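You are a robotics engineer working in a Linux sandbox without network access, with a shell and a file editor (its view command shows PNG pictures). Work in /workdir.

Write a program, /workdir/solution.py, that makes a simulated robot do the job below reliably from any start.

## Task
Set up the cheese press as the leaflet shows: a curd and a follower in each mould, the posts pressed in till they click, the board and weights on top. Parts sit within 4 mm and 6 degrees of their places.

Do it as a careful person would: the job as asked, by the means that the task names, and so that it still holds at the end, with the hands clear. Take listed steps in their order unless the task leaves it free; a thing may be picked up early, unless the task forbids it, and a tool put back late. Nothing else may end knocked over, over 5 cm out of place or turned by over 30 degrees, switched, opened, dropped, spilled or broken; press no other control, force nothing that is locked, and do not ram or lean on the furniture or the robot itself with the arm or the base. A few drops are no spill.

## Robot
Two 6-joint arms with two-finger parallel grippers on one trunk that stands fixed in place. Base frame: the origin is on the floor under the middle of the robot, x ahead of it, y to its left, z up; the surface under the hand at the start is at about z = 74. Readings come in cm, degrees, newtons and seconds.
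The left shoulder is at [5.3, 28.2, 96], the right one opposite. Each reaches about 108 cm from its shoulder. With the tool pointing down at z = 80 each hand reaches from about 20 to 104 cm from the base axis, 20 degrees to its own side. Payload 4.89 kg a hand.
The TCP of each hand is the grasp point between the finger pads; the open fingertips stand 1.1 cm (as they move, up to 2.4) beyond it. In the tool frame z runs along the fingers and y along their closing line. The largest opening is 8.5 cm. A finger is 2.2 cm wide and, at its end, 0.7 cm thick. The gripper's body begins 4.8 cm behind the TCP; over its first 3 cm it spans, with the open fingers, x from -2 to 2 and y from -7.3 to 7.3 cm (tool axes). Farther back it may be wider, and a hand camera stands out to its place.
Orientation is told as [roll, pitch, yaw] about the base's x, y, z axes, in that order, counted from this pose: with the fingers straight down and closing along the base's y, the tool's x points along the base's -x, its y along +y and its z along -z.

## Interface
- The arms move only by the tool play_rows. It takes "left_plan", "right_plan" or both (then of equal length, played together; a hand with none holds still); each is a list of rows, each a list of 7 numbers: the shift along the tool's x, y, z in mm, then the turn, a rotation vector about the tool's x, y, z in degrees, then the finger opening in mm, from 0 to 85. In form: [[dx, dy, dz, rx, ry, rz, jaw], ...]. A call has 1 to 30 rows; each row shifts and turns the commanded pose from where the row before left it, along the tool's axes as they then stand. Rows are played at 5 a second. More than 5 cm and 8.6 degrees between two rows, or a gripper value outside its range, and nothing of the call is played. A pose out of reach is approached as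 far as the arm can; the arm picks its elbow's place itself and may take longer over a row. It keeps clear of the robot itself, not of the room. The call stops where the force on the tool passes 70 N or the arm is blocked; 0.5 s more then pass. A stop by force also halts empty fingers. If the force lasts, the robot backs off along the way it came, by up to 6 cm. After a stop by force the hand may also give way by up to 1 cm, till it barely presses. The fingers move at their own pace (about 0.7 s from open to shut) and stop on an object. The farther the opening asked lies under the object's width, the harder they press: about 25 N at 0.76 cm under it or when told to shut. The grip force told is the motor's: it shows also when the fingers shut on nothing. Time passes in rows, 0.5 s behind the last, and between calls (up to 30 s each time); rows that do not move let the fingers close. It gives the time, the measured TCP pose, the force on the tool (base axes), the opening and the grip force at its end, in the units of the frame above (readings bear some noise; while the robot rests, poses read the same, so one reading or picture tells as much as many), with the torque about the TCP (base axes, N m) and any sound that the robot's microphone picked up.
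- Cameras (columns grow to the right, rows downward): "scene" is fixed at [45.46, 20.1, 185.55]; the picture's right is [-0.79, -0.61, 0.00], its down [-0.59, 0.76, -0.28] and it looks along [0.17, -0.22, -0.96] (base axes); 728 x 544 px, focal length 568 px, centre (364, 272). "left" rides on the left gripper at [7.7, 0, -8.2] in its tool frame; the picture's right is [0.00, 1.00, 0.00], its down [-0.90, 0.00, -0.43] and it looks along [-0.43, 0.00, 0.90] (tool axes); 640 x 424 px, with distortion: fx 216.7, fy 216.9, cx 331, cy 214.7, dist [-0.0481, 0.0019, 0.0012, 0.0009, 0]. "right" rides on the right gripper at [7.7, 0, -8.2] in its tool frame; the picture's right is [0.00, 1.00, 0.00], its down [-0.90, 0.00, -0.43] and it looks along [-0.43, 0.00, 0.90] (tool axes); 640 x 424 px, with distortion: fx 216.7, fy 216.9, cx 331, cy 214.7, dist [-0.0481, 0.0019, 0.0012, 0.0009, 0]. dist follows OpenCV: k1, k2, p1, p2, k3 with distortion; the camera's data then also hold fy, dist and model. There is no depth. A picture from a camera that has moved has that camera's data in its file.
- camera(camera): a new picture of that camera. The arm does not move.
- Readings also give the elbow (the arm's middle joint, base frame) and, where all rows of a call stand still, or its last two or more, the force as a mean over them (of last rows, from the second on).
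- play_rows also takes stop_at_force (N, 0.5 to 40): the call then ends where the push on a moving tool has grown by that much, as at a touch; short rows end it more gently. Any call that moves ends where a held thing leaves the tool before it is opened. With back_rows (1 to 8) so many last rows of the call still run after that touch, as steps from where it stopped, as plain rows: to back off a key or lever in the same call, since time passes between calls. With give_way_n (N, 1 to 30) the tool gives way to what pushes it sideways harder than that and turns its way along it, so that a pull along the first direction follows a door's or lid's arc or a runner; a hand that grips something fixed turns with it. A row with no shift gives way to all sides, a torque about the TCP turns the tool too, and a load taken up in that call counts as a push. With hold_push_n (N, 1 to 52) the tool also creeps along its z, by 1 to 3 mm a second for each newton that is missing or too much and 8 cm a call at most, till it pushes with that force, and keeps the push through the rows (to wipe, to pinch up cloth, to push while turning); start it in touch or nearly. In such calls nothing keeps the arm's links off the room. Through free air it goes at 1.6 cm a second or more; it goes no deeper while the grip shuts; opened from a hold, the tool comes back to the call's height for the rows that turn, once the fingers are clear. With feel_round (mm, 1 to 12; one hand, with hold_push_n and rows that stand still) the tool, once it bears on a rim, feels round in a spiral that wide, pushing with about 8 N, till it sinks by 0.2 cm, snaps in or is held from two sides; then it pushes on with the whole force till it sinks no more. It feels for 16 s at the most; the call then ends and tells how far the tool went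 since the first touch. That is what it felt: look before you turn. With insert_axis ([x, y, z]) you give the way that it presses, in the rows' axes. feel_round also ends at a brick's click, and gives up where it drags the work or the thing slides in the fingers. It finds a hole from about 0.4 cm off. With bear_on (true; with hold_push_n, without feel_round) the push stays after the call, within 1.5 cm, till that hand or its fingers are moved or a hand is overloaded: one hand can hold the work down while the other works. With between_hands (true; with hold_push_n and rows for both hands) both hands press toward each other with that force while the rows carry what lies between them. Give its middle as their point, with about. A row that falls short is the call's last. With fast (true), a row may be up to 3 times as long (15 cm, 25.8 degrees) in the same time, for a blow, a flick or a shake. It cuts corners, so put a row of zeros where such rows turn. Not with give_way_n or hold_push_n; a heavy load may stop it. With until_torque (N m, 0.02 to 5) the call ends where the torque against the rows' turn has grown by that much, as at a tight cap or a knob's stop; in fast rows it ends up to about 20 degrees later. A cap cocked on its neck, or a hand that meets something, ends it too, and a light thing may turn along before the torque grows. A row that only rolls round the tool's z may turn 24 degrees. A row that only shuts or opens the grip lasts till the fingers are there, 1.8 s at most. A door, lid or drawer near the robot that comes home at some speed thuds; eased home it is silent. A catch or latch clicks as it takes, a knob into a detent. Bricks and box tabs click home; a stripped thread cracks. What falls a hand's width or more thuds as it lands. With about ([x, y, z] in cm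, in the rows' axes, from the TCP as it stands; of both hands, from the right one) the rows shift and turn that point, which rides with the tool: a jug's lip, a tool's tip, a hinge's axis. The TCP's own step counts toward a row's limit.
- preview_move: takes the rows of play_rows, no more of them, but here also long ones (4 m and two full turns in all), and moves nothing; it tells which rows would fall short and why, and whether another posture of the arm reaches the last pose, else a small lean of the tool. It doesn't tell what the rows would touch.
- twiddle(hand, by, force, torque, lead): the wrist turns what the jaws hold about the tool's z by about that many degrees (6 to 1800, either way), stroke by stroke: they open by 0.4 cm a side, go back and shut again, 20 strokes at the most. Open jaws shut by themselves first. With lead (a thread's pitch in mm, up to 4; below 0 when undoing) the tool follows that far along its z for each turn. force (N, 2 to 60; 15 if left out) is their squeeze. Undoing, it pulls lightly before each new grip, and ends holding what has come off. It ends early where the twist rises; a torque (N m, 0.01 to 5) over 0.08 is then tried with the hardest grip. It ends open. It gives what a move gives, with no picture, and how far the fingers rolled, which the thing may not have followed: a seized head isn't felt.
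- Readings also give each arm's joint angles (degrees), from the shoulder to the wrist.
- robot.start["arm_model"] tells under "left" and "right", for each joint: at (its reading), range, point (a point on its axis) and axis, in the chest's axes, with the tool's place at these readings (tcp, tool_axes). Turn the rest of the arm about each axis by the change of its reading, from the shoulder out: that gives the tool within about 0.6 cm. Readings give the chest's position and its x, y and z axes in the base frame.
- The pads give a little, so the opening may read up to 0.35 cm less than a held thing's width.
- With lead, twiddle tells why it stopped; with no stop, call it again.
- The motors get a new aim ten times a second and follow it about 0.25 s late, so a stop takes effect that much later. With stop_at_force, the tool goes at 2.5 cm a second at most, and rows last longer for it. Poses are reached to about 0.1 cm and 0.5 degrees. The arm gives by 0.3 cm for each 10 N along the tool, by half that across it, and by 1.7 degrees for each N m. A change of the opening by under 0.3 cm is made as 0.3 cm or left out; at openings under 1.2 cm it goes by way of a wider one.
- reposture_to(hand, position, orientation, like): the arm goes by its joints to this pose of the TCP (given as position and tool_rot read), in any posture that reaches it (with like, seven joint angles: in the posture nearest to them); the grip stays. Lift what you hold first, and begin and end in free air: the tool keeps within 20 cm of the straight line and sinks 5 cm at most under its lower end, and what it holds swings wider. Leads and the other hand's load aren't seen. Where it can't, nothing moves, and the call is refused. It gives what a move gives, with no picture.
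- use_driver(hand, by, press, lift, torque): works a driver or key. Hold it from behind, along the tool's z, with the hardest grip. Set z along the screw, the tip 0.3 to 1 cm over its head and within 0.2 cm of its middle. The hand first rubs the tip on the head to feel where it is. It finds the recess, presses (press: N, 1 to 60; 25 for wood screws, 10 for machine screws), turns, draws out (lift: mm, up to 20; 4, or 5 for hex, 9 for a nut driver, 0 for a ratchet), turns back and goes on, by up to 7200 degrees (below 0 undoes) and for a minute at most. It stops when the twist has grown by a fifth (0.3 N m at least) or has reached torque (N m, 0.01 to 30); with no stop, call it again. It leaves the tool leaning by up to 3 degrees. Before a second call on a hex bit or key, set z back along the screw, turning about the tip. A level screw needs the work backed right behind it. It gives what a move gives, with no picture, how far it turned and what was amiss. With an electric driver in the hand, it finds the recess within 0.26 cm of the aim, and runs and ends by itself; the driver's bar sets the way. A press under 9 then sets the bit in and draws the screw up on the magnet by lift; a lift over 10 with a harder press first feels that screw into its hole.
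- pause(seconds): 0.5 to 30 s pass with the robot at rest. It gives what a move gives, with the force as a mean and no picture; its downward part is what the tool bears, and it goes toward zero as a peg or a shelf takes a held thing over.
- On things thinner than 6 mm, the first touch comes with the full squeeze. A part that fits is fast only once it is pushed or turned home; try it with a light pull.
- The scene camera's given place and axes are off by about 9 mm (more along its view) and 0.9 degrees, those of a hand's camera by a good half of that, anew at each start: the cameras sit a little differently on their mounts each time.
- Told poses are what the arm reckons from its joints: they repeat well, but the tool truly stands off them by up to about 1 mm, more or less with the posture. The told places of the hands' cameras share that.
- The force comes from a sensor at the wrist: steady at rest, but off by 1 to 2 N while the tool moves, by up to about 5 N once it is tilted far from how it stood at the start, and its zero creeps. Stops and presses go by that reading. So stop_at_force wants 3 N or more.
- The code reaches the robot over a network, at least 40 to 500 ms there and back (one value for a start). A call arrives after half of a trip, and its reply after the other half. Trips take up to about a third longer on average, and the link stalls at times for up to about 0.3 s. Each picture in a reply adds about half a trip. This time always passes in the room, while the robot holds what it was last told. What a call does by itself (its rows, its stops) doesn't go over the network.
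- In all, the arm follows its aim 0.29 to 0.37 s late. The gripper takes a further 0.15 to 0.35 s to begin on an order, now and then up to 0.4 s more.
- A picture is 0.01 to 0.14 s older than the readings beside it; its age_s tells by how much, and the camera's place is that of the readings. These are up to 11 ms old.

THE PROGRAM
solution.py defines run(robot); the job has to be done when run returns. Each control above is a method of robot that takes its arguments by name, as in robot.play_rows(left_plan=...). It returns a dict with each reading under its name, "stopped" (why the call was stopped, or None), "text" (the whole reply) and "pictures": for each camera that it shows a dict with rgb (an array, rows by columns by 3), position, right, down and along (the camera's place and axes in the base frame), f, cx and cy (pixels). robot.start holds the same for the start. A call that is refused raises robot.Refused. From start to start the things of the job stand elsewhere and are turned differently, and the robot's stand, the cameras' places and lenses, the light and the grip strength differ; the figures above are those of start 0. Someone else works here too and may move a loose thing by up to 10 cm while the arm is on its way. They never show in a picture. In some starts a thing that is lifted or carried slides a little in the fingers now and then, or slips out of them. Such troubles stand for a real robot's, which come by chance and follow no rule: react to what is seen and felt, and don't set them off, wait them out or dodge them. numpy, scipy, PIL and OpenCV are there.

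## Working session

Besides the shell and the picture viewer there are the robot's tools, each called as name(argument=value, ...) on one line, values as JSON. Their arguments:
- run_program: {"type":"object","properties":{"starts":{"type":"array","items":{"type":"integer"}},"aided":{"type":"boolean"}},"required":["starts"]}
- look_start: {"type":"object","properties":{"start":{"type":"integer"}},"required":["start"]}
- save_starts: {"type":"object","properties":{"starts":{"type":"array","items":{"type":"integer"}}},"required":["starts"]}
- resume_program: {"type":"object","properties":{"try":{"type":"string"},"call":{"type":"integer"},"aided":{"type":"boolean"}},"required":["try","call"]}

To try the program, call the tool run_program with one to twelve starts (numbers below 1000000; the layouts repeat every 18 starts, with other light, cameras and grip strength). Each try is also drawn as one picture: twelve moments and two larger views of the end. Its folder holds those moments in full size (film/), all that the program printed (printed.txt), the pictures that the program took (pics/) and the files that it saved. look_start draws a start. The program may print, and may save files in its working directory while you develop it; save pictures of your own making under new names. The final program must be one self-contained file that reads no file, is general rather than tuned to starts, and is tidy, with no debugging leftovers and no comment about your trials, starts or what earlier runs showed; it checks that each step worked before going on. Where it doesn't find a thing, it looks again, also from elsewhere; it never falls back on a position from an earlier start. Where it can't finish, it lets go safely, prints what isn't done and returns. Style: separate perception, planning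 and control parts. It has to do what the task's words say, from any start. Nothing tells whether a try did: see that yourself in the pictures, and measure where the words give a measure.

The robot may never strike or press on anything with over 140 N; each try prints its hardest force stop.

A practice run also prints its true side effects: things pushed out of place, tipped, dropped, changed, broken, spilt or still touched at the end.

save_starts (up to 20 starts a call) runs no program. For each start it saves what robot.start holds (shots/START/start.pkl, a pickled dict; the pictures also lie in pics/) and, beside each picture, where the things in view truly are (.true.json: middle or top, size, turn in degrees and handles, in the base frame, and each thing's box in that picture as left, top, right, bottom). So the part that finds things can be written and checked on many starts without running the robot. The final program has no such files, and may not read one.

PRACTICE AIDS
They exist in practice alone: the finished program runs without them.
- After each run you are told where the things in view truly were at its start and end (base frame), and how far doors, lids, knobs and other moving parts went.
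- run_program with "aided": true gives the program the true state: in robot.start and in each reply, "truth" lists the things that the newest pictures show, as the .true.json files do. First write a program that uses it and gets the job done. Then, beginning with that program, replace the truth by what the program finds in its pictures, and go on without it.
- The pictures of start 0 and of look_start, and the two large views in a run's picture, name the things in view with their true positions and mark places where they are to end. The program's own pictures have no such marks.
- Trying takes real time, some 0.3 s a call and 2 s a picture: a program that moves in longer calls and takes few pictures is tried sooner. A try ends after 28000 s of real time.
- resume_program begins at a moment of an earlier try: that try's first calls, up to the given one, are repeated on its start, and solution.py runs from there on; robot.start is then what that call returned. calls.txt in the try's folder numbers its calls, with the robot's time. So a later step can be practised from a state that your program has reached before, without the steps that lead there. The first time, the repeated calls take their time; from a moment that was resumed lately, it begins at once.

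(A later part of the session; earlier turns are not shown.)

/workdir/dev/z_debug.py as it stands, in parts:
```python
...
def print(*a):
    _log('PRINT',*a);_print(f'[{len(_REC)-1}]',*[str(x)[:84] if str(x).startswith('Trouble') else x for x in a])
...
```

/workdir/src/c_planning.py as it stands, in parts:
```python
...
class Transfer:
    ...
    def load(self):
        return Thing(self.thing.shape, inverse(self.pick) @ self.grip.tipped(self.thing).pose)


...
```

View /workdir/pics/a.png

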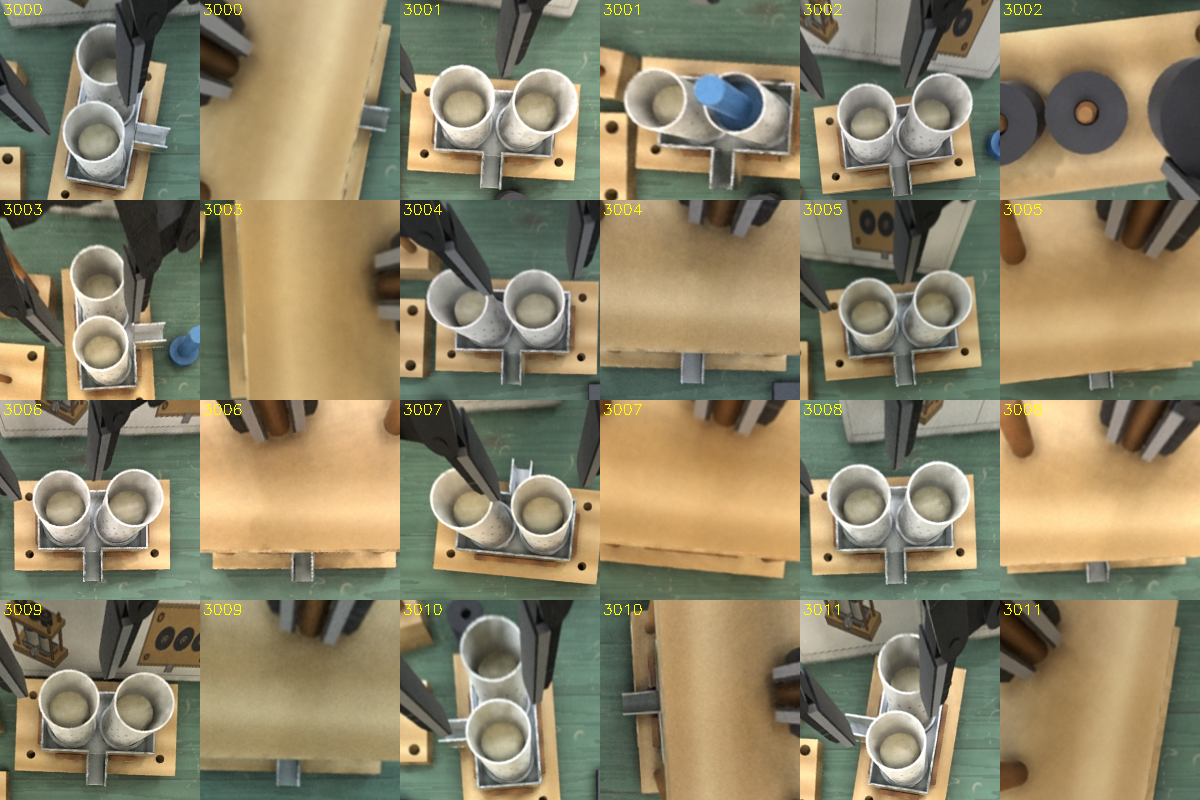

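View /workdir/runs/044_start3007/film/09_554s.png

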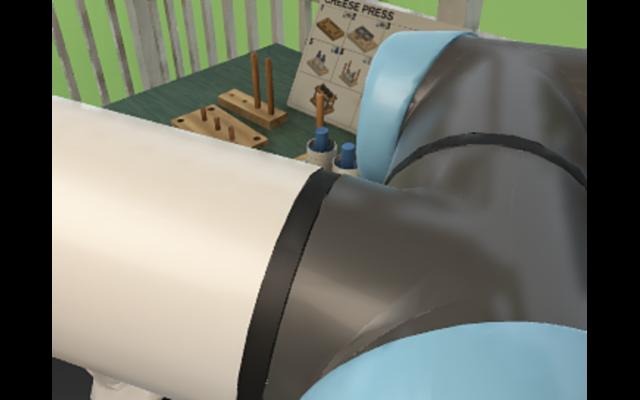

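run_program(starts=[3012,3013,3014,3015,3016,3017,3018,3019,3020,3021,3022,3023], aided=false)

```text
start 3012: the program ran to its end; ended at 763 s after 413 calls; force stops 0; side effects: none; picture: runs/045_start3012/film.png
truly, at the start (base frame, cm): cheese press base middle [81.2, 3.9, 75.8], turned -96.0 degrees; drip pan middle [98.6, -21.2, 75.0], turned -82.0 degrees; cheese mould middle [95.4, -5.2, 77.3], turned 92.0 degrees; curd round middle [68.0, -28.2, 76.0], turned 165.0 degrees; follower middle [81.2, -39.4, 76.9], turned 165.0 degrees; cheese mould middle [85.6, -24.7, 77.3], turned 65.0 degrees; curd round middle [71.8, -36.7, 76.0], turned 84.0 degrees; follower middle [90.9, -36.7, 76.9], turned -175.0 degrees; pressing board middle [79.6, 41.4, 76.4], turned -90.0 degrees; iron weight middle [65.2, 28.2, 75.3], turned -4.0 degrees; iron weight middle [64.9, 0.2, 75.3], turned -21.0 degrees; iron weight middle [66.0, 18.9, 75.3], turned 151.0 degrees; press post middle [93.2, 42.9, 83.1], turned -86.0 degrees; press post middle [93.5, 37.9, 83.1], turned -86.0 degrees; press post middle [93.9, 32.9, 83.1], turned -86.0 degrees; press post middle [94.2, 28.0, 83.1], turned -86.0 degrees
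truly, at the end (base frame, cm): cheese press base middle [81.2, 3.9, 75.8], turned -96.0 degrees; drip pan middle [78.8, 4.1, 78.0], turned -96.0 degrees; cheese mould middle [80.8, 0.0, 80.7], turned 133.0 degrees; follower middle [80.8, 0.0, 84.7], turned 176.0 degrees; cheese mould middle [81.5, 7.7, 80.7], turned 92.0 degrees; follower middle [81.5, 7.8, 84.7], turned -152.0 degrees; pressing board middle [81.2, 3.9, 90.0], turned -96.0 degrees; iron weight middle [81.8, 9.9, 90.3], turned -53.0 degrees; iron weight middle [80.6, -2.2, 90.3], turned 32.0 degrees; iron weight middle [81.2, 4.0, 90.3], turned 112.0 degrees; press post middle [86.6, 13.2, 83.6], turned -71.0 degrees; press post middle [77.7, 14.1, 83.6], turned -76.0 degrees; press post middle [75.7, -5.4, 83.6], turned -99.0 degrees; press post middle [84.7, -6.3, 83.6], turned -128.0 degrees
Trouble: the curd is not where it was seen.
The cheese press is set up.

start 3013: the program ran to its end; ended at 718 s after 400 calls; force stops 0; side effects: none; picture: runs/045_start3013/film.png
truly, at the start (base frame, cm): cheese press base middle [64.4, -0.1, 75.8], turned 174.0 degrees; drip pan middle [72.5, -27.8, 75.0], turned -76.0 degrees; cheese mould middle [56.5, -20.0, 77.3], turned -22.0 degrees; curd round middle [44.2, -27.4, 76.8], turned 95.0 degrees; follower middle [50.6, -44.6, 76.9], turned -108.0 degrees; cheese mould middle [67.1, -43.6, 77.3], turned -18.0 degrees; curd round middle [44.4, -9.4, 76.0], turned -142.0 degrees; follower middle [58.8, -30.1, 76.9], turned -172.0 degrees; pressing board middle [63.5, 22.0, 76.4], turned -87.0 degrees; iron weight middle [44.4, 45.9, 75.3], turned -99.0 degrees; iron weight middle [44.0, 36.4, 75.3], turned 94.0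 degrees; iron weight middle [46.7, 21.2, 75.3], turned 132.0 degrees; press post middle [76.0, 30.0, 83.1], turned -91.0 degrees; press post middle [76.0, 25.0, 83.1], turned -91.0 degrees; press post middle [75.9, 20.0, 83.1], turned -91.0 degrees; press post middle [75.8, 15.0, 83.1], turned -91.0 degrees
truly, at the end (base frame, cm): cheese press base middle [64.5, -0.1, 75.8], turned 174.0 degrees; drip pan middle [64.7, 2.2, 78.0], turned 174.0 degrees; cheese mould middle [68.3, -0.4, 80.7], turned -12.0 degrees; follower middle [60.6, 0.3, 84.7], turned -101.0 degrees; cheese mould middle [60.6, 0.3, 80.7], turned -10.0 degrees; follower middle [68.3, -0.5, 84.7], turned -160.0 degrees; pressing board middle [64.4, 0.0, 90.0], turned -6.0 degrees; iron weight middle [58.4, 0.7, 90.3], turned -106.0 degrees; iron weight middle [70.5, -0.6, 90.3], turned 86.0 degrees; iron weight middle [64.4, 0.0, 90.3], turned 121.0 degrees; press post middle [74.7, 3.3, 83.6], turned -33.0 degrees; press post middle [54.2, -3.5, 83.6], turned -96.0 degrees; press post middle [55.2, 5.5, 83.6], turned -49.0 degrees; press post middle [73.7, -5.6, 83.6], turned -52.0 degrees
The cheese press is set up.

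start 3014: the program ran to its end; ended at 704 s after 382 calls; force stops 0; side effects: none; picture: runs/045_start3014/film.png
truly, at the start (base frame, cm): cheese press base middle [68.8, -6.2, 75.8], turned 69.0 degrees; drip pan middle [86.1, -32.3, 75.0], turned -77.0 degrees; cheese mould middle [67.8, -26.3, 77.3], turned -65.0 degrees; curd round middle [49.3, -19.7, 76.8], turned 42.0 degrees; follower middle [59.2, -45.0, 76.9], turned 4.0 degrees; cheese mould middle [69.9, -37.9, 77.3], turned -124.0 degrees; curd round middle [64.1, -54.9, 76.0], turned -137.0 degrees; follower middle [51.3, -40.3, 76.9], turned -88.0 degrees; pressing board middle [60.9, 24.8, 76.4], turned -90.0 degrees; iron weight middle [49.3, 14.3, 75.3], turned -110.0 degrees; iron weight middle [61.8, 46.4, 75.3], turned 28.0 degrees; iron weight middle [52.0, -8.9, 75.3], turned 139.0 degrees; press post middle [80.0, 32.1, 83.1], turned -108.0 degrees; press post middle [78.4, 27.3, 83.1], turned -108.0 degrees; press post middle [76.9, 22.6, 83.1], turned -108.0 degrees; press post middle [75.3, 17.8, 83.1], turned -108.0 degrees
truly, at the end (base frame, cm): cheese press base middle [68.8, -6.2, 75.8], turned 69.0 degrees; drip pan middle [70.9, -7.0, 78.0], turned 69.0 degrees; cheese mould middle [70.0, -2.6, 80.7], turned -62.0 degrees; follower middle [67.5, -9.6, 84.7], turned 12.0 degrees; cheese mould middle [67.6, -9.6, 80.7], turned -118.0 degrees; pressing board middle [68.9, -6.3, 90.0], turned -111.0 degrees; iron weight middle [66.7, -12.0, 90.3], turned -87.0 degrees; iron weight middle [71.0, -0.7, 90.3], turned 84.0 degrees; iron weight middle [68.9, -6.4, 90.3], turned 146.0 degrees; press post middle [76.6, 1.3, 83.6], turned 174.0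 degrees; press post middle [69.5, -17.0, 83.6], turned 174.0 degrees; press post middle [68.2, 4.5, 83.6], turned 173.0 degrees; press post middle [61.1, -13.8, 83.6], turned -125.0 degrees
The cheese press is set up.

start 3015: the program ran to its end; ended at 724 s after 381 calls; force stops 0; side effects: none; picture: runs/045_start3015/film.png
truly, at the start (base frame, cm): cheese press base middle [72.7, -0.4, 75.8], turned -110.0 degrees; drip pan middle [73.5, -26.9, 75.0], turned 170.0 degrees; cheese mould middle [56.6, 8.4, 77.3], turned -92.0 degrees; curd round middle [47.5, -38.1, 76.0], turned -144.0 degrees; follower middle [60.5, -19.8, 76.9], turned -5.0 degrees; cheese mould middle [53.1, -51.6, 77.3], turned 87.0 degrees; curd round middle [49.8, -22.6, 76.8], turned -139.0 degrees; follower middle [63.1, -39.4, 76.9], turned -81.0 degrees; pressing board middle [63.5, 27.0, 76.4], turned -90.0 degrees; iron weight middle [84.7, 37.7, 75.3], turned -114.0 degrees; iron weight middle [54.5, 44.3, 75.3], turned 163.0 degrees; iron weight middle [50.9, 17.0, 75.3], turned 57.0 degrees; press post middle [75.8, 35.7, 83.1], turned -90.0 degrees; press post middle [75.8, 30.7, 83.1], turned -90.0 degrees; press post middle [75.7, 25.7, 83.1], turned -90.0 degrees; press post middle [75.7, 20.7, 83.1], turned -90.0 degrees
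truly, at the end (base frame, cm): cheese press base middle [72.6, -0.4, 75.8], turned -111.0 degrees; drip pan middle [70.5, 0.4, 78.0], turned -111.0 degrees; cheese mould middle [74.0, 3.1, 80.7], turned -94.0 degrees; cheese mould middle [71.2, -4.0, 80.7], turned 125.0 degrees; follower middle [71.3, -4.1, 84.7], turned -72.0 degrees; pressing board middle [72.6, -0.4, 90.0], turned -111.0 degrees; iron weight middle [70.5, -6.1, 90.3], turned -103.0 degrees; iron weight middle [74.7, 5.2, 90.3], turned -140.0 degrees; iron weight middle [72.5, -0.4, 90.3], turned 53.0 degrees; press post middle [65.0, -8.0, 83.6], turned -95.0 degrees; press post middle [71.8, 10.4, 83.6], turned -51.0 degrees; press post middle [73.4, -11.1, 83.6], turned -50.0 degrees; press post middle [80.3, 7.2, 83.6], turned -35.0 degrees
The cheese press is set up.

start 3016: the program ran to its end; ended at 985 s after 452 calls; force stops 0; side effects: none; picture: runs/045_start3016/film.png
truly, at the start (base frame, cm): cheese press base middle [81.0, -0.4, 75.8], turned 90.0 degrees; drip pan middle [80.7, -27.2, 75.0], turned 169.0 degrees; cheese mould middle [57.4, -45.0, 77.3], turned -80.0 degrees; curd round middle [58.8, -1.6, 76.0], turned 64.0 degrees; follower middle [56.0, -34.0, 76.9], turned 85.0 degrees; cheese mould middle [81.0, -44.0, 77.3], turned 20.0 degrees; curd round middle [64.6, -26.1, 76.6], turned 155.0 degrees; follower middle [67.0, -44.2, 76.9], turned -97.0 degrees; pressing board middle [77.9, 32.2, 76.4], turned 97.0 degrees; iron weight middle [60.5, 42.2, 75.3], turned 159.0 degrees; iron weight middle [61.9, 7.6, 75.3], turned 171.0 degrees; iron weight middle [58.7, 29.0, 75.3], turned -163.0 degrees; press post middle [91.1, 36.8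, 83.1], turned -91.0 degrees; press post middle [91.1, 31.8, 83.1], turned -91.0 degrees; press post middle [91.0, 26.8, 83.1], turned -91.0 degrees; press post middle [90.9, 21.8, 83.1], turned -91.0 degrees
truly, at the end (base frame, cm): cheese press base middle [81.0, -0.3, 75.8], turned 90.0 degrees; drip pan middle [83.3, -0.3, 78.0], turned 90.0 degrees; cheese mould middle [81.1, 3.5, 80.7], turned -37.0 degrees; follower middle [81.2, -4.0, 84.7], turned 85.0 degrees; cheese mould middle [81.1, -4.1, 80.7], turned 49.0 degrees; follower middle [81.1, 3.5, 84.7], turned -82.0 degrees; pressing board middle [81.0, -0.3, 90.0], turned 90.0 degrees; iron weight middle [81.0, 5.8, 90.3], turned 70.0 degrees; iron weight middle [81.1, -6.4, 90.3], turned -140.0 degrees; iron weight middle [81.0, -0.4, 90.3], turned -163.0 degrees; press post middle [85.5, -10.1, 83.6], turned -74.0 degrees; press post middle [76.5, 9.4, 83.6], turned -105.0 degrees; press post middle [85.5, 9.5, 83.6], turned -31.0 degrees; press post middle [76.5, -10.2, 83.6], turned -105.0 degrees
Trouble: the follower is not where it was seen.
The cheese press is set up.

start 3017: the program ran to its end; ended at 752 s after 382 calls; force stops 0; side effects: none; picture: runs/045_start3017/film.png
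truly, at the start (base frame, cm): cheese press base middle [76.4, -16.3, 75.8], turned 98.0 degrees; drip pan middle [88.0, -49.3, 75.0], turned 120.0 degrees; cheese mould middle [70.6, -34.5, 77.3], turned 98.0 degrees; curd round middle [60.9, -11.6, 76.0], turned -125.0 degrees; follower middle [54.9, -54.1, 76.9], turned -40.0 degrees; cheese mould middle [68.1, -48.1, 77.3], turned -86.0 degrees; curd round middle [59.4, -21.9, 76.0], turned 88.0 degrees; follower middle [73.4, -66.0, 76.9], turned 110.0 degrees; pressing board middle [70.0, 13.4, 76.4], turned -100.0 degrees; iron weight middle [54.7, 19.7, 75.3], turned -83.0 degrees; iron weight middle [67.1, 34.4, 75.3], turned 101.0 degrees; iron weight middle [55.3, 1.0, 75.3], turned 27.0 degrees; press post middle [83.7, 22.3, 83.1], turned -91.0 degrees; press post middle [83.6, 17.3, 83.1], turned -91.0 degrees; press post middle [83.5, 12.3, 83.1], turned -91.0 degrees; press post middle [83.4, 7.3, 83.1], turned -91.0 degrees
truly, at the end (base frame, cm): cheese press base middle [76.4, -16.3, 75.8], turned 98.0 degrees; drip pan middle [78.7, -16.0, 78.0], turned 99.0 degrees; cheese mould middle [75.8, -12.5, 80.7], turned 74.0 degrees; pressing board middle [76.4, -16.2, 90.0], turned -82.0 degrees; iron weight middle [77.3, -22.3, 90.3], turned -28.0 degrees; iron weight middle [75.5, -10.2, 90.3], turned 21.0 degrees; iron weight middle [76.3, -16.3, 90.3], turned 38.0 degrees; press post middle [79.4, -6.0, 83.6], turned -81.0 degrees; press post middle [70.5, -7.3, 83.6], turned -111.0 degrees; press post middle [73.3, -26.7, 83.6], turned -112.0 degrees; press post middle [82.3, -25.3, 83.6], turned -113.0 degrees
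The cheese press is set up.

start 3018: the program ran to its end; ended at 757 s after 406 calls; force stops 0; side effects: none; picture: runs/045_start3018/film.png
truly, at the start (base frame, cm): cheese press base middle [75.2, 5.1, 75.8], turned -11.0 degrees; drip pan middle [84.4, -33.3, 75.0], turned 111.0 degrees; cheese mould middle [54.2, 7.0, 77.3], turned 140.0 degrees; curd round middle [75.6, -12.3, 76.0], turned 138.0 degrees; follower middle [65.7, -30.4, 76.9], turned 132.0 degrees; cheese mould middle [67.0, -47.0, 77.3], turned -150.0 degrees; curd round middle [54.2, -30.9, 76.0], turned 177.0 degrees; follower middle [56.4, -44.6, 76.9], turned 80.0 degrees; pressing board middle [68.0, 31.0, 76.4], turned -90.0 degrees; iron weight middle [54.6, 33.9, 75.3], turned 158.0 degrees; iron weight middle [57.2, 25.0, 75.3], turned 0.0 degrees; iron weight middle [77.3, 49.4, 75.3], turned 166.0 degrees; press post middle [86.3, 36.4, 83.1], turned -99.0 degrees; press post middle [85.6, 31.4, 83.1], turned -99.0 degrees; press post middle [84.8, 26.5, 83.1], turned -99.0 degrees; press post middle [84.1, 21.5, 83.1], turned -99.0 degrees
truly, at the end (base frame, cm): cheese press base middle [75.2, 5.1, 75.8], turned -11.0 degrees; drip pan middle [74.8, 2.8, 78.0], turned -11.0 degrees; cheese mould middle [78.9, 4.3, 80.7], turned 133.0 degrees; follower middle [78.8, 4.3, 84.7], turned 137.0 degrees; cheese mould middle [71.5, 5.8, 80.7], turned -144.0 degrees; follower middle [71.4, 5.8, 84.7], turned 80.0 degrees; pressing board middle [75.2, 5.1, 90.0], turned -10.0 degrees; iron weight middle [69.2, 6.2, 90.3], turned 147.0 degrees; iron weight middle [75.2, 5.1, 90.3], turned 4.0 degrees; iron weight middle [81.1, 4.0, 90.3], turned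 154.0 degrees; press post middle [85.7, 7.7, 83.6], turned -175.0 degrees; press post middle [64.7, 2.5, 83.6], turned -102.0 degrees; press post middle [66.4, 11.3, 83.6], turned -40.0 degrees; press post middle [84.0, -1.1, 83.6], turned -147.0 degrees
Trouble: the mould is not where it was seen.
The cheese press is set up.

start 3019: the program ran to its end; ended at 747 s after 376 calls; force stops 0; side effects: none; picture: runs/045_start3019/film.png
truly, at the start (base frame, cm): cheese press base middle [73.9, -5.1, 75.8], turned -93.0 degrees; drip pan middle [83.2, -41.2, 75.0], turned 29.0 degrees; cheese mould middle [57.0, 5.7, 77.3], turned -174.0 degrees; curd round middle [51.3, -17.7, 76.6], turned -51.0 degrees; follower middle [58.0, -42.3, 76.9], turned 113.0 degrees; cheese mould middle [78.0, -24.7, 77.3], turned 123.0 degrees; curd round middle [66.6, -37.0, 76.0], turned -161.0 degrees; follower middle [64.5, -57.0, 76.9], turned 143.0 degrees; pressing board middle [68.5, 22.0, 76.4], turned -90.0 degrees; iron weight middle [91.4, 33.3, 75.3], turned -113.0 degrees; iron weight middle [61.6, -8.3, 75.3], turned 178.0 degrees; iron weight middle [55.5, 31.3, 75.3], turned 146.0 degrees; press post middle [82.9, 27.2, 83.1], turned -101.0 degrees; press post middle [81.9, 22.3, 83.1], turned -101.0 degrees; press post middle [80.9, 17.4, 83.1], turned -101.0 degrees; press post middle [79.9, 12.5, 83.1], turned -101.0 degrees
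truly, at the end (base frame, cm): cheese press base middle [73.9, -5.1, 75.8], turned -93.0 degrees; drip pan middle [71.6, -5.0, 78.0], turned -93.0 degrees; cheese mould middle [73.7, -8.9, 80.7], turned -175.0 degrees; follower middle [73.6, -8.9, 84.7], turned 123.0 degrees; cheese mould middle [74.0, -1.4, 80.7], turned 179.0 degrees; follower middle [74.1, -1.3, 84.7], turned 152.0 degrees; pressing board middle [73.9, -5.1, 90.0], turned -93.0 degrees; iron weight middle [74.3, 1.0, 90.3], turned -176.0 degrees; iron weight middle [73.6, -11.2, 90.3], turned -109.0 degrees; iron weight middle [73.9, -5.1, 90.3], turned 126.0 degrees; press post middle [79.0, 4.4, 83.6], turned 176.0 degrees; press post middle [70.0, 4.9, 83.6], turned -107.0 degrees; press post middle [68.9, -14.6, 83.6], turned -47.0 degrees; press post middle [77.9, -15.1, 83.6], turned -123.0 degrees
The cheese press is set up.

start 3020: the program ran to its end; ended at 967 s after 412 calls; force stops 0; side effects: cp mould1 on the floor; picture: runs/045_start3020/film.png
truly, at the start (base frame, cm): cheese press base middle [90.9, -11.4, 75.8], turned -83.0 degrees; drip pan middle [103.2, -49.1, 75.0], turned 80.0 degrees; cheese mould middle [76.7, -8.0, 77.3], turned 107.0 degrees; curd round middle [79.4, -44.0, 76.0], turned -103.0 degrees; follower middle [91.5, -31.1, 76.9], turned 56.0 degrees; cheese mould middle [67.2, -50.2, 77.3], turned -103.0 degrees; curd round middle [68.6, -30.1, 76.8], turned 96.0 degrees; follower middle [89.8, -56.2, 76.9], turned 86.0 degrees; pressing board middle [78.2, 17.2, 76.4], turned -95.0 degrees; iron weight middle [65.4, 6.9, 75.3], turned 71.0 degrees; iron weight middle [64.0, -2.0, 75.3], turned -23.0 degrees; iron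 weight middle [66.6, -13.7, 75.3], turned -35.0 degrees; press post middle [90.5, 26.1, 83.1], turned -86.0 degrees; press post middle [90.9, 21.1, 83.1], turned -86.0 degrees; press post middle [91.2, 16.1, 83.1], turned -86.0 degrees; press post middle [91.6, 11.1, 83.1], turned -86.0 degrees
truly, at the end (base frame, cm): cheese press base middle [91.0, -11.5, 75.8], turned -83.0 degrees; drip pan middle [88.8, -11.9, 78.0], turned -83.0 degrees; cheese mould middle [91.6, -15.5, 80.7], turned 107.0 degrees; curd round middle [79.4, -44.0, 76.0], turned -103.0 degrees; follower middle [91.5, -31.1, 76.9], turned 56.0 degrees; cheese mould middle [43.8, -2.4, 3.0], turned -30.0 degrees; curd round middle [68.6, -30.1, 76.8], turned 96.0 degrees; follower middle [89.8, -56.2, 76.9], turned 86.0 degrees; pressing board middle [78.2, 17.2, 76.4], turned -95.0 degrees; iron weight middle [65.4, 6.9, 75.3], turned 71.0 degrees; iron weight middle [64.0, -2.0, 75.3], turned -23.0 degrees; iron weight middle [66.6, -13.7, 75.3], turned -35.0 degrees; press post middle [90.5, 26.1, 83.1], turned -86.0 degrees; press post middle [90.9, 21.1, 83.1], turned -86.0 degrees; press post middle [91.2, 16.1, 83.1], turned -86.0 degrees; press post middle [91.6, 11.1, 83.1], turned -86.0 degrees
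Trouble: there is no free way for the right arm.
Trouble: there is no free way for the right arm.
Trouble: a move was stopped in row 6 (right hand): the held thing left the tool; the commanded pose is now the measured one.
Trouble: a mould is nowhere to be seen.
Trouble: a mould is nowhere to be seen.
Trouble: the mould is not where it was seen.
Trouble: a mould is nowhere to be seen.
Trouble: a mould is nowhere to be seen.
Trouble: a mould is nowhere to be seen.
Trouble: a mould is nowhere to be seen.
Trouble: a mould is nowhere to be seen.
Stopped: a step failed too often.
Not done: mould, curd, curd, follower, follower, post, post, post, post, board, weight, weight, weight.

start 3021: the program ran to its end; ended at 754 s after 413 calls; force stops 0; side effects: none; picture: runs/045_start3021/film.png
truly, at the start (base frame, cm): cheese press base middle [83.6, 4.1, 75.8], turned 3.0 degrees; drip pan middle [84.8, -26.6, 75.0], turned 177.0 degrees; cheese mould middle [67.5, -42.2, 77.3], turned 10.0 degrees; curd round middle [67.1, -9.9, 76.8], turned -140.0 degrees; follower middle [83.5, -39.2, 76.9], turned -120.0 degrees; cheese mould middle [98.7, -11.1, 77.3], turned -35.0 degrees; curd round middle [67.1, -33.6, 76.0], turned -67.0 degrees; follower middle [83.0, -8.9, 76.9], turned -143.0 degrees; pressing board middle [78.2, 27.7, 76.4], turned -94.0 degrees; iron weight middle [63.7, -0.5, 75.3], turned -134.0 degrees; iron weight middle [95.8, 46.5, 75.3], turned 8.0 degrees; iron weight middle [59.4, 9.0, 75.3], turned 142.0 degrees; press post middle [93.3, 31.3, 83.1], turned -95.0 degrees; press post middle [92.8, 26.4, 83.1], turned -95.0 degrees; press post middle [92.4, 21.4, 83.1], turned -95.0 degrees; press post middle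 [91.9, 16.4, 83.1], turned -95.0 degrees
truly, at the end (base frame, cm): cheese press base middle [83.7, 4.1, 75.8], turned 3.0 degrees; drip pan middle [83.8, 1.7, 78.0], turned 3.0 degrees; cheese mould middle [87.6, 4.3, 80.7], turned 27.0 degrees; follower middle [87.5, 4.2, 84.7], turned -114.0 degrees; cheese mould middle [80.0, 3.8, 80.7], turned -30.0 degrees; follower middle [80.0, 3.7, 84.7], turned -156.0 degrees; pressing board middle [83.7, 4.1, 90.0], turned -177.0 degrees; iron weight middle [83.7, 4.1, 90.3], turned -125.0 degrees; iron weight middle [89.7, 4.5, 90.3], turned -1.0 degrees; iron weight middle [77.6, 3.7, 90.3], turned 159.0 degrees; press post middle [93.7, 0.2, 83.6], turned -57.0 degrees; press post middle [93.2, 9.1, 83.6], turned -54.0 degrees; press post middle [74.1, -1.0, 83.6], turned -73.0 degrees; press post middle [73.6, 8.0, 83.6], turned -96.0 degrees
Trouble: the mould is not where it was seen.
The cheese press is set up.

start 3022: the program ran to its end; ended at 704 s after 385 calls; force stops 0; side effects: none; picture: runs/045_start3022/film.png
truly, at the start (base frame, cm): cheese press base middle [75.0, 4.4, 75.8], turned -92.0 degrees; drip pan middle [86.0, -19.7, 75.0], turned 0.0 degrees; cheese mould middle [63.6, -39.8, 77.3], turned 13.0 degrees; curd round middle [60.2, 7.3, 76.0], turned -169.0 degrees; follower middle [75.6, -46.3, 76.9], turned 83.0 degrees; cheese mould middle [62.2, -30.6, 77.3], turned -79.0 degrees; curd round middle [81.3, -32.1, 76.0], turned 69.0 degrees; follower middle [72.4, -14.2, 76.9], turned -30.0 degrees; pressing board middle [74.0, 31.9, 76.4], turned -92.0 degrees; iron weight middle [63.9, 50.8, 75.3], turned -83.0 degrees; iron weight middle [60.6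, 39.2, 75.3], turned -27.0 degrees; iron weight middle [60.2, 18.4, 75.3], turned 58.0 degrees; press post middle [87.4, 35.8, 83.1], turned -91.0 degrees; press post middle [87.3, 30.8, 83.1], turned -91.0 degrees; press post middle [87.2, 25.8, 83.1], turned -91.0 degrees; press post middle [87.1, 20.8, 83.1], turned -91.0 degrees
truly, at the end (base frame, cm): cheese press base middle [74.9, 4.4, 75.8], turned -92.0 degrees; drip pan middle [72.7, 4.5, 78.0], turned -92.0 degrees; cheese mould middle [75.1, 8.3, 80.7], turned 69.0 degrees; follower middle [74.9, 0.8, 84.7], turned 90.0 degrees; cheese mould middle [74.9, 0.7, 80.7], turned -49.0 degrees; follower middle [75.1, 8.3, 84.7], turned -29.0 degrees; pressing board middle [74.9, 4.3, 90.0], turned -91.0 degrees; iron weight middle [74.8, -1.7, 90.3], turned -83.0 degrees; iron weight middle [75.0, 10.4, 90.3], turned -117.0 degrees; iron weight middle [74.9, 4.3, 90.3], turned 57.0 degrees; press post middle [79.2, -5.5, 83.6], turned -74.0 degrees; press post middle [70.2, -5.3, 83.6], turned -92.0 degrees; press post middle [70.7, 14.3, 83.6], turned -32.0 degrees; press post middle [79.7, 14.1, 83.6], turned -33.0 degrees
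The cheese press is set up.

start 3023: the program ran to its end; ended at 780 s after 426 calls; force stops 0; side effects: none; picture: runs/045_start3023/film.png
truly, at the start (base frame, cm): cheese press base middle [71.2, -10.2, 75.8], turned -85.0 degrees; drip pan middle [77.6, -49.0, 75.0], turned 128.0 degrees; cheese mould middle [63.1, -30.1, 77.3], turned -102.0 degrees; curd round middle [51.2, -4.8, 76.0], turned -81.0 degrees; follower middle [51.4, -46.5, 76.9], turned -42.0 degrees; cheese mould middle [60.5, -44.6, 77.3], turned -85.0 degrees; curd round middle [48.3, -36.2, 76.8], turned 5.0 degrees; follower middle [57.2, -57.4, 76.9], turned 103.0 degrees; pressing board middle [63.5, 17.0, 76.4], turned -90.0 degrees; iron weight middle [70.8, 35.2, 75.3], turned 119.0 degrees; iron weight middle [51.0, 20.7, 75.3], turned 99.0 degrees; iron weight middle [54.0, -15.7, 75.3], turned 139.0 degrees; press post middle [75.8, 26.3, 83.1], turned -89.0 degrees; press post middle [75.9, 21.3, 83.1], turned -89.0 degrees; press post middle [76.0, 16.3, 83.1], turned -89.0 degrees; press post middle [76.1, 11.3, 83.1], turned -89.0 degrees
truly, at the end (base frame, cm): cheese press base middle [71.2, -10.2, 75.8], turned -85.0 degrees; drip pan middle [69.0, -10.4, 78.0], turned -85.0 degrees; cheese mould middle [71.6, -13.9, 80.7], turned -97.0 degrees; follower middle [71.7, -13.9, 84.7], turned -38.0 degrees; cheese mould middle [70.9, -6.4, 80.7], turned -24.0 degrees; follower middle [70.9, -6.4, 84.7], turned 120.0 degrees; pressing board middle [71.3, -10.2, 90.0], turned -85.0 degrees; iron weight middle [71.8, -16.2, 90.3], turned 113.0 degrees; iron weight middle [70.8, -4.1, 90.3], turned 45.0 degrees; iron weight middle [71.2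, -10.2, 90.3], turned 130.0 degrees; press post middle [74.9, 0.0, 83.6], turned -55.0 degrees; press post middle [67.6, -20.3, 83.6], turned -86.0 degrees; press post middle [65.9, -0.8, 83.6], turned -100.0 degrees; press post middle [76.6, -19.6, 83.6], turned -130.0 degrees
Trouble: the follower is not where it was seen.
The cheese press is set up.
```

View /workdir/runs/045_start3020/film.png

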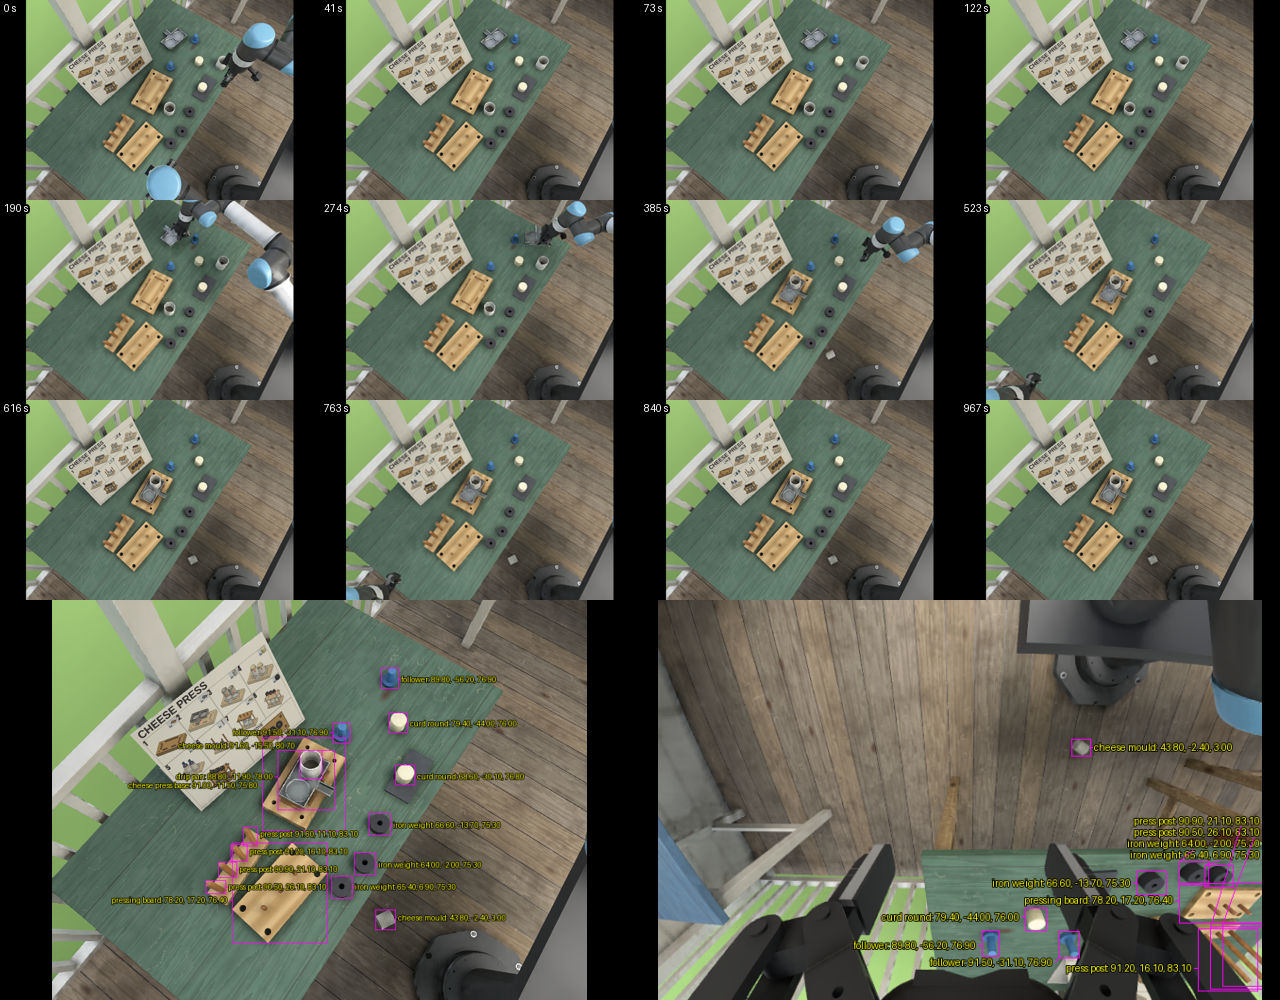

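```bash
cd /workdir && python3 - <<'E'
import glob,json,numpy as np
F=sorted(glob.glob('runs/045_start3020/pics/*.json'),key=lambda f:int(f.split('/')[-1].split('_')[0]))
for f in F[:85]:
    j=json.load(open(f));print(f.split('/')[-1][:-5],j['position'],np.round(j['along'],2).tolist(),end=' | ')
E
echo; awk '{printf "%s:%s:%s ",$1,$2,substr($4,1,3)}' runs/045_start3020/calls.txt | cut -c1-3200
```

```text
000_left [52.85, 23.44, 118.09] [0.43, -0.0, -0.9] | 000_scene [62.46, 22.5, 187.55] [0.18, -0.26, -0.95] | 000_right [52.78, -25.85, 116.63] [0.43, -0.0, -0.9] | 004_scene [62.46, 22.5, 187.55] [0.18, -0.26, -0.95] | 007_left [73.15, -2.77, 101.35] [0.39, -0.18, -0.9] | 009_left [80.12, -7.69, 93.61] [0.24, 0.35, -0.9] | 012_left [82.75, -7.09, 92.54] [0.75, -0.34, -0.56] | 014_left [79.62, -3.92, 93.64] [-0.11, -0.42, -0.9] | 017_left [72.27, -2.43, 95.09] [0.24, -0.11, -0.96] | 020_scene [62.46, 22.5, 187.55] [0.18, -0.26, -0.95] | 021_scene [62.46, 22.5, 187.55] [0.18, -0.26, -0.95] | 024_right [80.58, -13.64, 101.35] [0.42, 0.08, -0.9] | 026_right [89.04, -13.59, 92.54] [-0.01, 0.43, -0.9] | 029_right [83.14, -13.15, 92.5] [0.81, 0.16, -0.56] | 031_right [88.26, -10.36, 92.53] [0.16, -0.41, -0.9] | 034_right [79.46, -13.77, 94.85] [0.26, 0.05, -0.96] | 037_scene [62.46, 22.5, 187.55] [0.18, -0.26, -0.95] | 038_scene [62.46, 22.5, 187.55] [0.18, -0.26, -0.95] | 039_scene [62.46, 22.5, 187.55] [0.18, -0.26, -0.95] | 043_right [95.39, -57.22, 91.12] [0.11, 0.57, -0.82] | 047_right [95.43, -57.23, 83.95] [0.1, 0.57, -0.81] | 064_scene [62.46, 22.5, 187.55] [0.18, -0.26, -0.95] | 067_right [76.6, -54.51, 108.03] [0.41, -0.15, -0.9] | 070_right [83.96, -47.49, 108.03] [0.41, -0.11, -0.9] | 072_right [82.9, -26.91, 108.03] [0.43, 0.01, -0.9] | 074_right [76.45, -26.34,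 107.98] [0.43, 0.02, -0.9] | 078_left [74.73, 6.13, 107.94] [0.41, -0.13, -0.9] | 080_left [77.81, 12.87, 108.0] [0.43, -0.09, -0.9] | 083_left [83.02, 32.2, 108.0] [0.43, 0.02, -0.9] | 085_left [76.42, 33.58, 107.95] [0.43, 0.03, -0.9] | 088_scene [62.46, 22.5, 187.55] [0.18, -0.26, -0.95] | 092_right [95.49, -57.26, 90.88] [0.11, 0.57, -0.82] | 096_right [95.42, -57.16, 84.13] [0.11, 0.57, -0.82] | 111_scene [62.46, 22.5, 187.55] [0.18, -0.26, -0.95] | 114_right [76.7, -54.29, 107.93] [0.4, -0.15, -0.9] | 116_right [83.86, -47.52, 108.05] [0.42, -0.1, -0.9] | 119_right [82.93, -26.92, 108.09] [0.43, 0.01, -0.9] | 121_right [76.48, -26.33, 107.94] [0.43, 0.01, -0.9] | 125_left [74.76, 6.12, 107.98] [0.41, -0.13, -0.9] | 127_left [77.79, 12.91, 108.01] [0.42, -0.1, -0.9] | 129_left [82.9, 32.25, 108.08] [0.43, 0.02, -0.9] | 131_left [76.39, 33.47, 107.95] [0.43, 0.04, -0.9] | 134_scene [62.46, 22.5, 187.55] [0.18, -0.26, -0.95] | 138_right [95.36, -58.31, 89.46] [0.13, 0.7, -0.7] | 141_right [95.38, -58.39, 82.49] [0.12, 0.71, -0.7] | 148_right [66.22, -62.14, 89.93] [0.62, 0.36, -0.7] | 151_right [65.94, -61.56, 83.36] [0.63, 0.33, -0.7] | 156_right [65.9, -61.6, 89.3] [0.63, 0.33, -0.7] | 160_right [84.26, -72.61, 92.04] [-0.21, 0.37, -0.9] | 163_right [84.27, -72.61, 84.81] [-0.21, 0.37, -0.9] | 170_right [77.03, -13.28, 92.29] [0.42, 0.05, -0.9] | 173_right [76.99, -13.33, 89.0] [0.42, 0.05, -0.9] | 181_right [76.95, -13.36, 92.1] [0.42, 0.05, -0.91] | 185_right [67.77, -10.1, 92.4] [0.57, 0.12, -0.81] | 188_right [67.87, -9.95, 87.06] [0.57, 0.12, -0.81] | 195_right [82.56, -16.68, 94.6] [0.58, 0.08, -0.81] | 198_right [82.7, -16.69, 92.78] [0.57, 0.07, -0.82] | 203_right [82.73, -16.69, 95.6] [0.57, 0.07, -0.82] | 208_right [57.89, -50.75, 92.62] [0.58, 0.03, -0.82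] | 211_right [58.16, -50.84, 87.03] [0.58, 0.03, -0.82] | 229_scene [62.46, 22.5, 187.55] [0.18, -0.26, -0.95] | 232_right [76.63, -54.3, 108.07] [0.41, -0.15, -0.9] | 234_right [83.91, -47.45, 108.02] [0.41, -0.11, -0.9] | 236_right [82.86, -27.1, 108.09] [0.43, 0.02, -0.9] | 238_right [76.52, -26.15, 108.07] [0.43, 0.01, -0.9] | 242_left [74.63, 6.05, 108.07] [0.41, -0.13, -0.9] | 244_left [77.84, 12.94, 107.95] [0.42, -0.09, -0.9] | 246_left [82.99, 32.27, 108.0] [0.43, 0.02, -0.9] | 248_left [76.46, 33.53, 108.0] [0.43, 0.03, -0.9] | 258_scene [62.46, 22.5, 187.55] [0.18, -0.26, -0.95] | 260_right [75.71, -43.02, 116.18] [0.42, -0.09, -0.9] | 262_right [80.48, -39.03, 116.08] [0.42, -0.06, -0.9] | 264_right [76.41, -19.77, 115.99] [0.43, 0.06, -0.9] | 266_right [75.74, -15.51, 116.05] [0.43, 0.08, -0.9] | 269_left [75.55, 16.54, 116.06] [0.42, -0.08, -0.9] | 271_left [78.32, 20.34, 115.96] [0.43, -0.05, -0.9] | 274_left [80.64, 39.84, 116.1] [0.42, 0.07, -0.9] | 276_left [75.76, 44.3, 115.94] [0.42, 0.1, -0.9] | 285_scene [62.46, 22.5, 187.55] [0.18, -0.26, -0.95] | 287_right [76.61, -65.44, 110.96] [0.38, -0.21, -0.9] | 289_right [82.65, -55.1, 110.97] [0.4, -0.15, -0.9] | 291_right [82.71, -34.89, 111.07] [0.42, -0.04, -0.9] | 293_right [76.23, -37.21, 110.98] [0.43, -0.05, -0.9] | 295_right [74.35, -8.5, 110.92] [0.42, 0.11, -0.9] | 297_right [77.33, -14.63, 110.99] [0.43, 0.08, -0.9] | 
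1:3.7:pla 2:7.4:pla 3:7.5:cam 4:16.0:pla 5:16.1:cam 6:20.0:pla 7:20.1:cam 8:24.4:pla 9:24.6:cam 10:28.6:pla 11:28.8:cam 12:32.8:pla 13:33.0:cam 14:40.2:pla 15:40.4:cam 16:40.7:cam 17:48.9:pla 18:49.0:cam 19:52.9:pla 20:53.1:cam 21:57.1:pla 22:57.3:cam 23:61.3:pla 24:61.5:cam 25:65.4:pla 26:65.5:cam 27:72.6:pla 28:72.8:cam 29:73.1:cam 30:76.2:cam 31:86.0:pla 32:90.6:pla 33:90.8:cam 34:92.5:pla 35:96.1:pla 36:96.2:cam 37:97.6:pla 38:99.4:pla 39:100.6:pla 40:102.8:pla 41:105.2:pla 42:106.4:pau 43:107.6:pau 44:108.8:pau 45:112.7:pla 46:114.5:pla 47:116.5:pla 48:121.8:pla 49:122.1:cam 50:124.4:pla 51:128.2:pla 52:128.3:cam 53:130.6:pla 54:130.7:cam 55:133.6:pla 56:133.8:cam 57:135.8:pla 58:136.0:cam 59:140.7:pla 60:145.8:pla 61:146.0:cam 62:148.0:pla 63:148.2:cam 64:150.8:pla 65:151.0:cam 66:153.0:pla 67:153.2:cam 68:159.0:pla 69:159.1:cam 70:169.7:pla 71:174.4:pla 72:174.5:cam 73:176.2:pla 74:179.8:pla 75:180.0:cam 76:181.3:pla 77:183.1:pla 78:184.3:pla 79:186.5:pla 80:188.9:pla 81:190.1:pau 82:191.3:pau 83:192.4:pau 84:196.4:pla 85:198.0:pla 86:200.0:pla 87:205.3:pla 88:205.5:cam 89:208.0:pla 90:212.0:pla 91:212.1:cam 92:214.4:pla 93:214.6:cam 94:217.4:pla 95:217.5:cam 96:219.6:pla 97:219.7:cam 98:224.4:pla 99:229.5:pla 100:229.6:cam 101:231.7:pla 102:231.9:cam 103:234.5:pla 104:234.7:cam 105:236.7:pla 106:236.9:cam 107:242.4:pla 108:242.6:cam 109:253.4:pla 110:258.0:pla 111:258.2:cam 112:259.9:pla 113:263.5:pla 114:263.6:cam 115:265.0:pla 116:266.8:pla 117:268.0:pla 118:270.2:pla 119:274.4:pla 120:274.5:cam 121:275.9:pla 122:279.6:pla 123:279.7:cam 124:281.0:pla 125:282.7:pla 126:284.3:pla 127:286.2:pla 128:286.4:cam 129:288.4:pla 130:292.4:pla 131:292.5:cam 132:294.3:pla 133:298.1:pla 134:298.4:cam 135:299.6:pla 136:301.5:pla 137:302.7:pla 138:305.0:pla 139:310.9:pla 140:311.1:cam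 141:312.6:pla 142:314.8:pla 143:315.0:cam 144:316.5:pla 145:318.1:pla 146:319.5:pla 147:324.3:pla 148:326.8:pla 149:328.4:pla 150:328.6:cam 151:330.4:pla 152:332.4:pla 153:334.4:pla 154:334.6:cam 155:336.3:pla 156:339.3:pla 157:339.5:cam 158:340.8:pla 159:343.3:pla 160:344.5:pla 161:346.7:pla 162:350.2:pla 163:350.4:cam 164:351.8:pla 165:353.6:pla 166:353.8:cam 167:355.1:pla 168:357.8:pla 169:359.8:pla 170:361.7:pla 171:361.8:cam 172:363.4:pla 173:365.0:pla 174:368.4:pla 175:368.5:cam 176:370.1:pla 177:373.1:pla 178:373.4:cam 179:374.8:pla 180:377.1:pla 181:378.3:pla 182:380.5:pla 183:382.4:pla 184:383.6:pau 185:384.7:pau 186:385.9:pau 187:387.0:pau 188:388.1:pau 189:389.3:pau 190:390.5:pau 191:391.6:pau 192:392.8:pau 193:394.8:pla 194:398.3:pla 195:398.4:cam 196:400.4:pla 197:404.2:pla 198:404.3:cam 199:406.8:pla 200:406.9:cam 201:409.8:pla 202:409.9:cam 203:412.1:pla 204:412.3:cam 205:417.0:pla 206:422.1:pla 207:422.2:cam 208:424.3:pla 209:424.5:cam 210:427.2:pla 211:427.4:cam 212:429.4:pla 213:429.6:cam 214:456.6:pau 215:457.8:pau 216:459.0:pau 217:461.1:pla 218:462.2:pau 219:463.4:pau 220:464.6:pau 221:468.9:pla 222:469.0:cam 223:473.3:pla 224:473.5:cam 225:475.6:pla 226:475.7:cam 227:478.4:pla 228:478.6:cam 229:480.6:pla 230:480.8:cam 231:485.7:pla 232:490.4:pla 233:490.6:cam 234:492.6:pla 235:492.8:cam 236:495.4:pla 237:495.6:cam 238:497.6:pla 239:497.8:cam 240
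```

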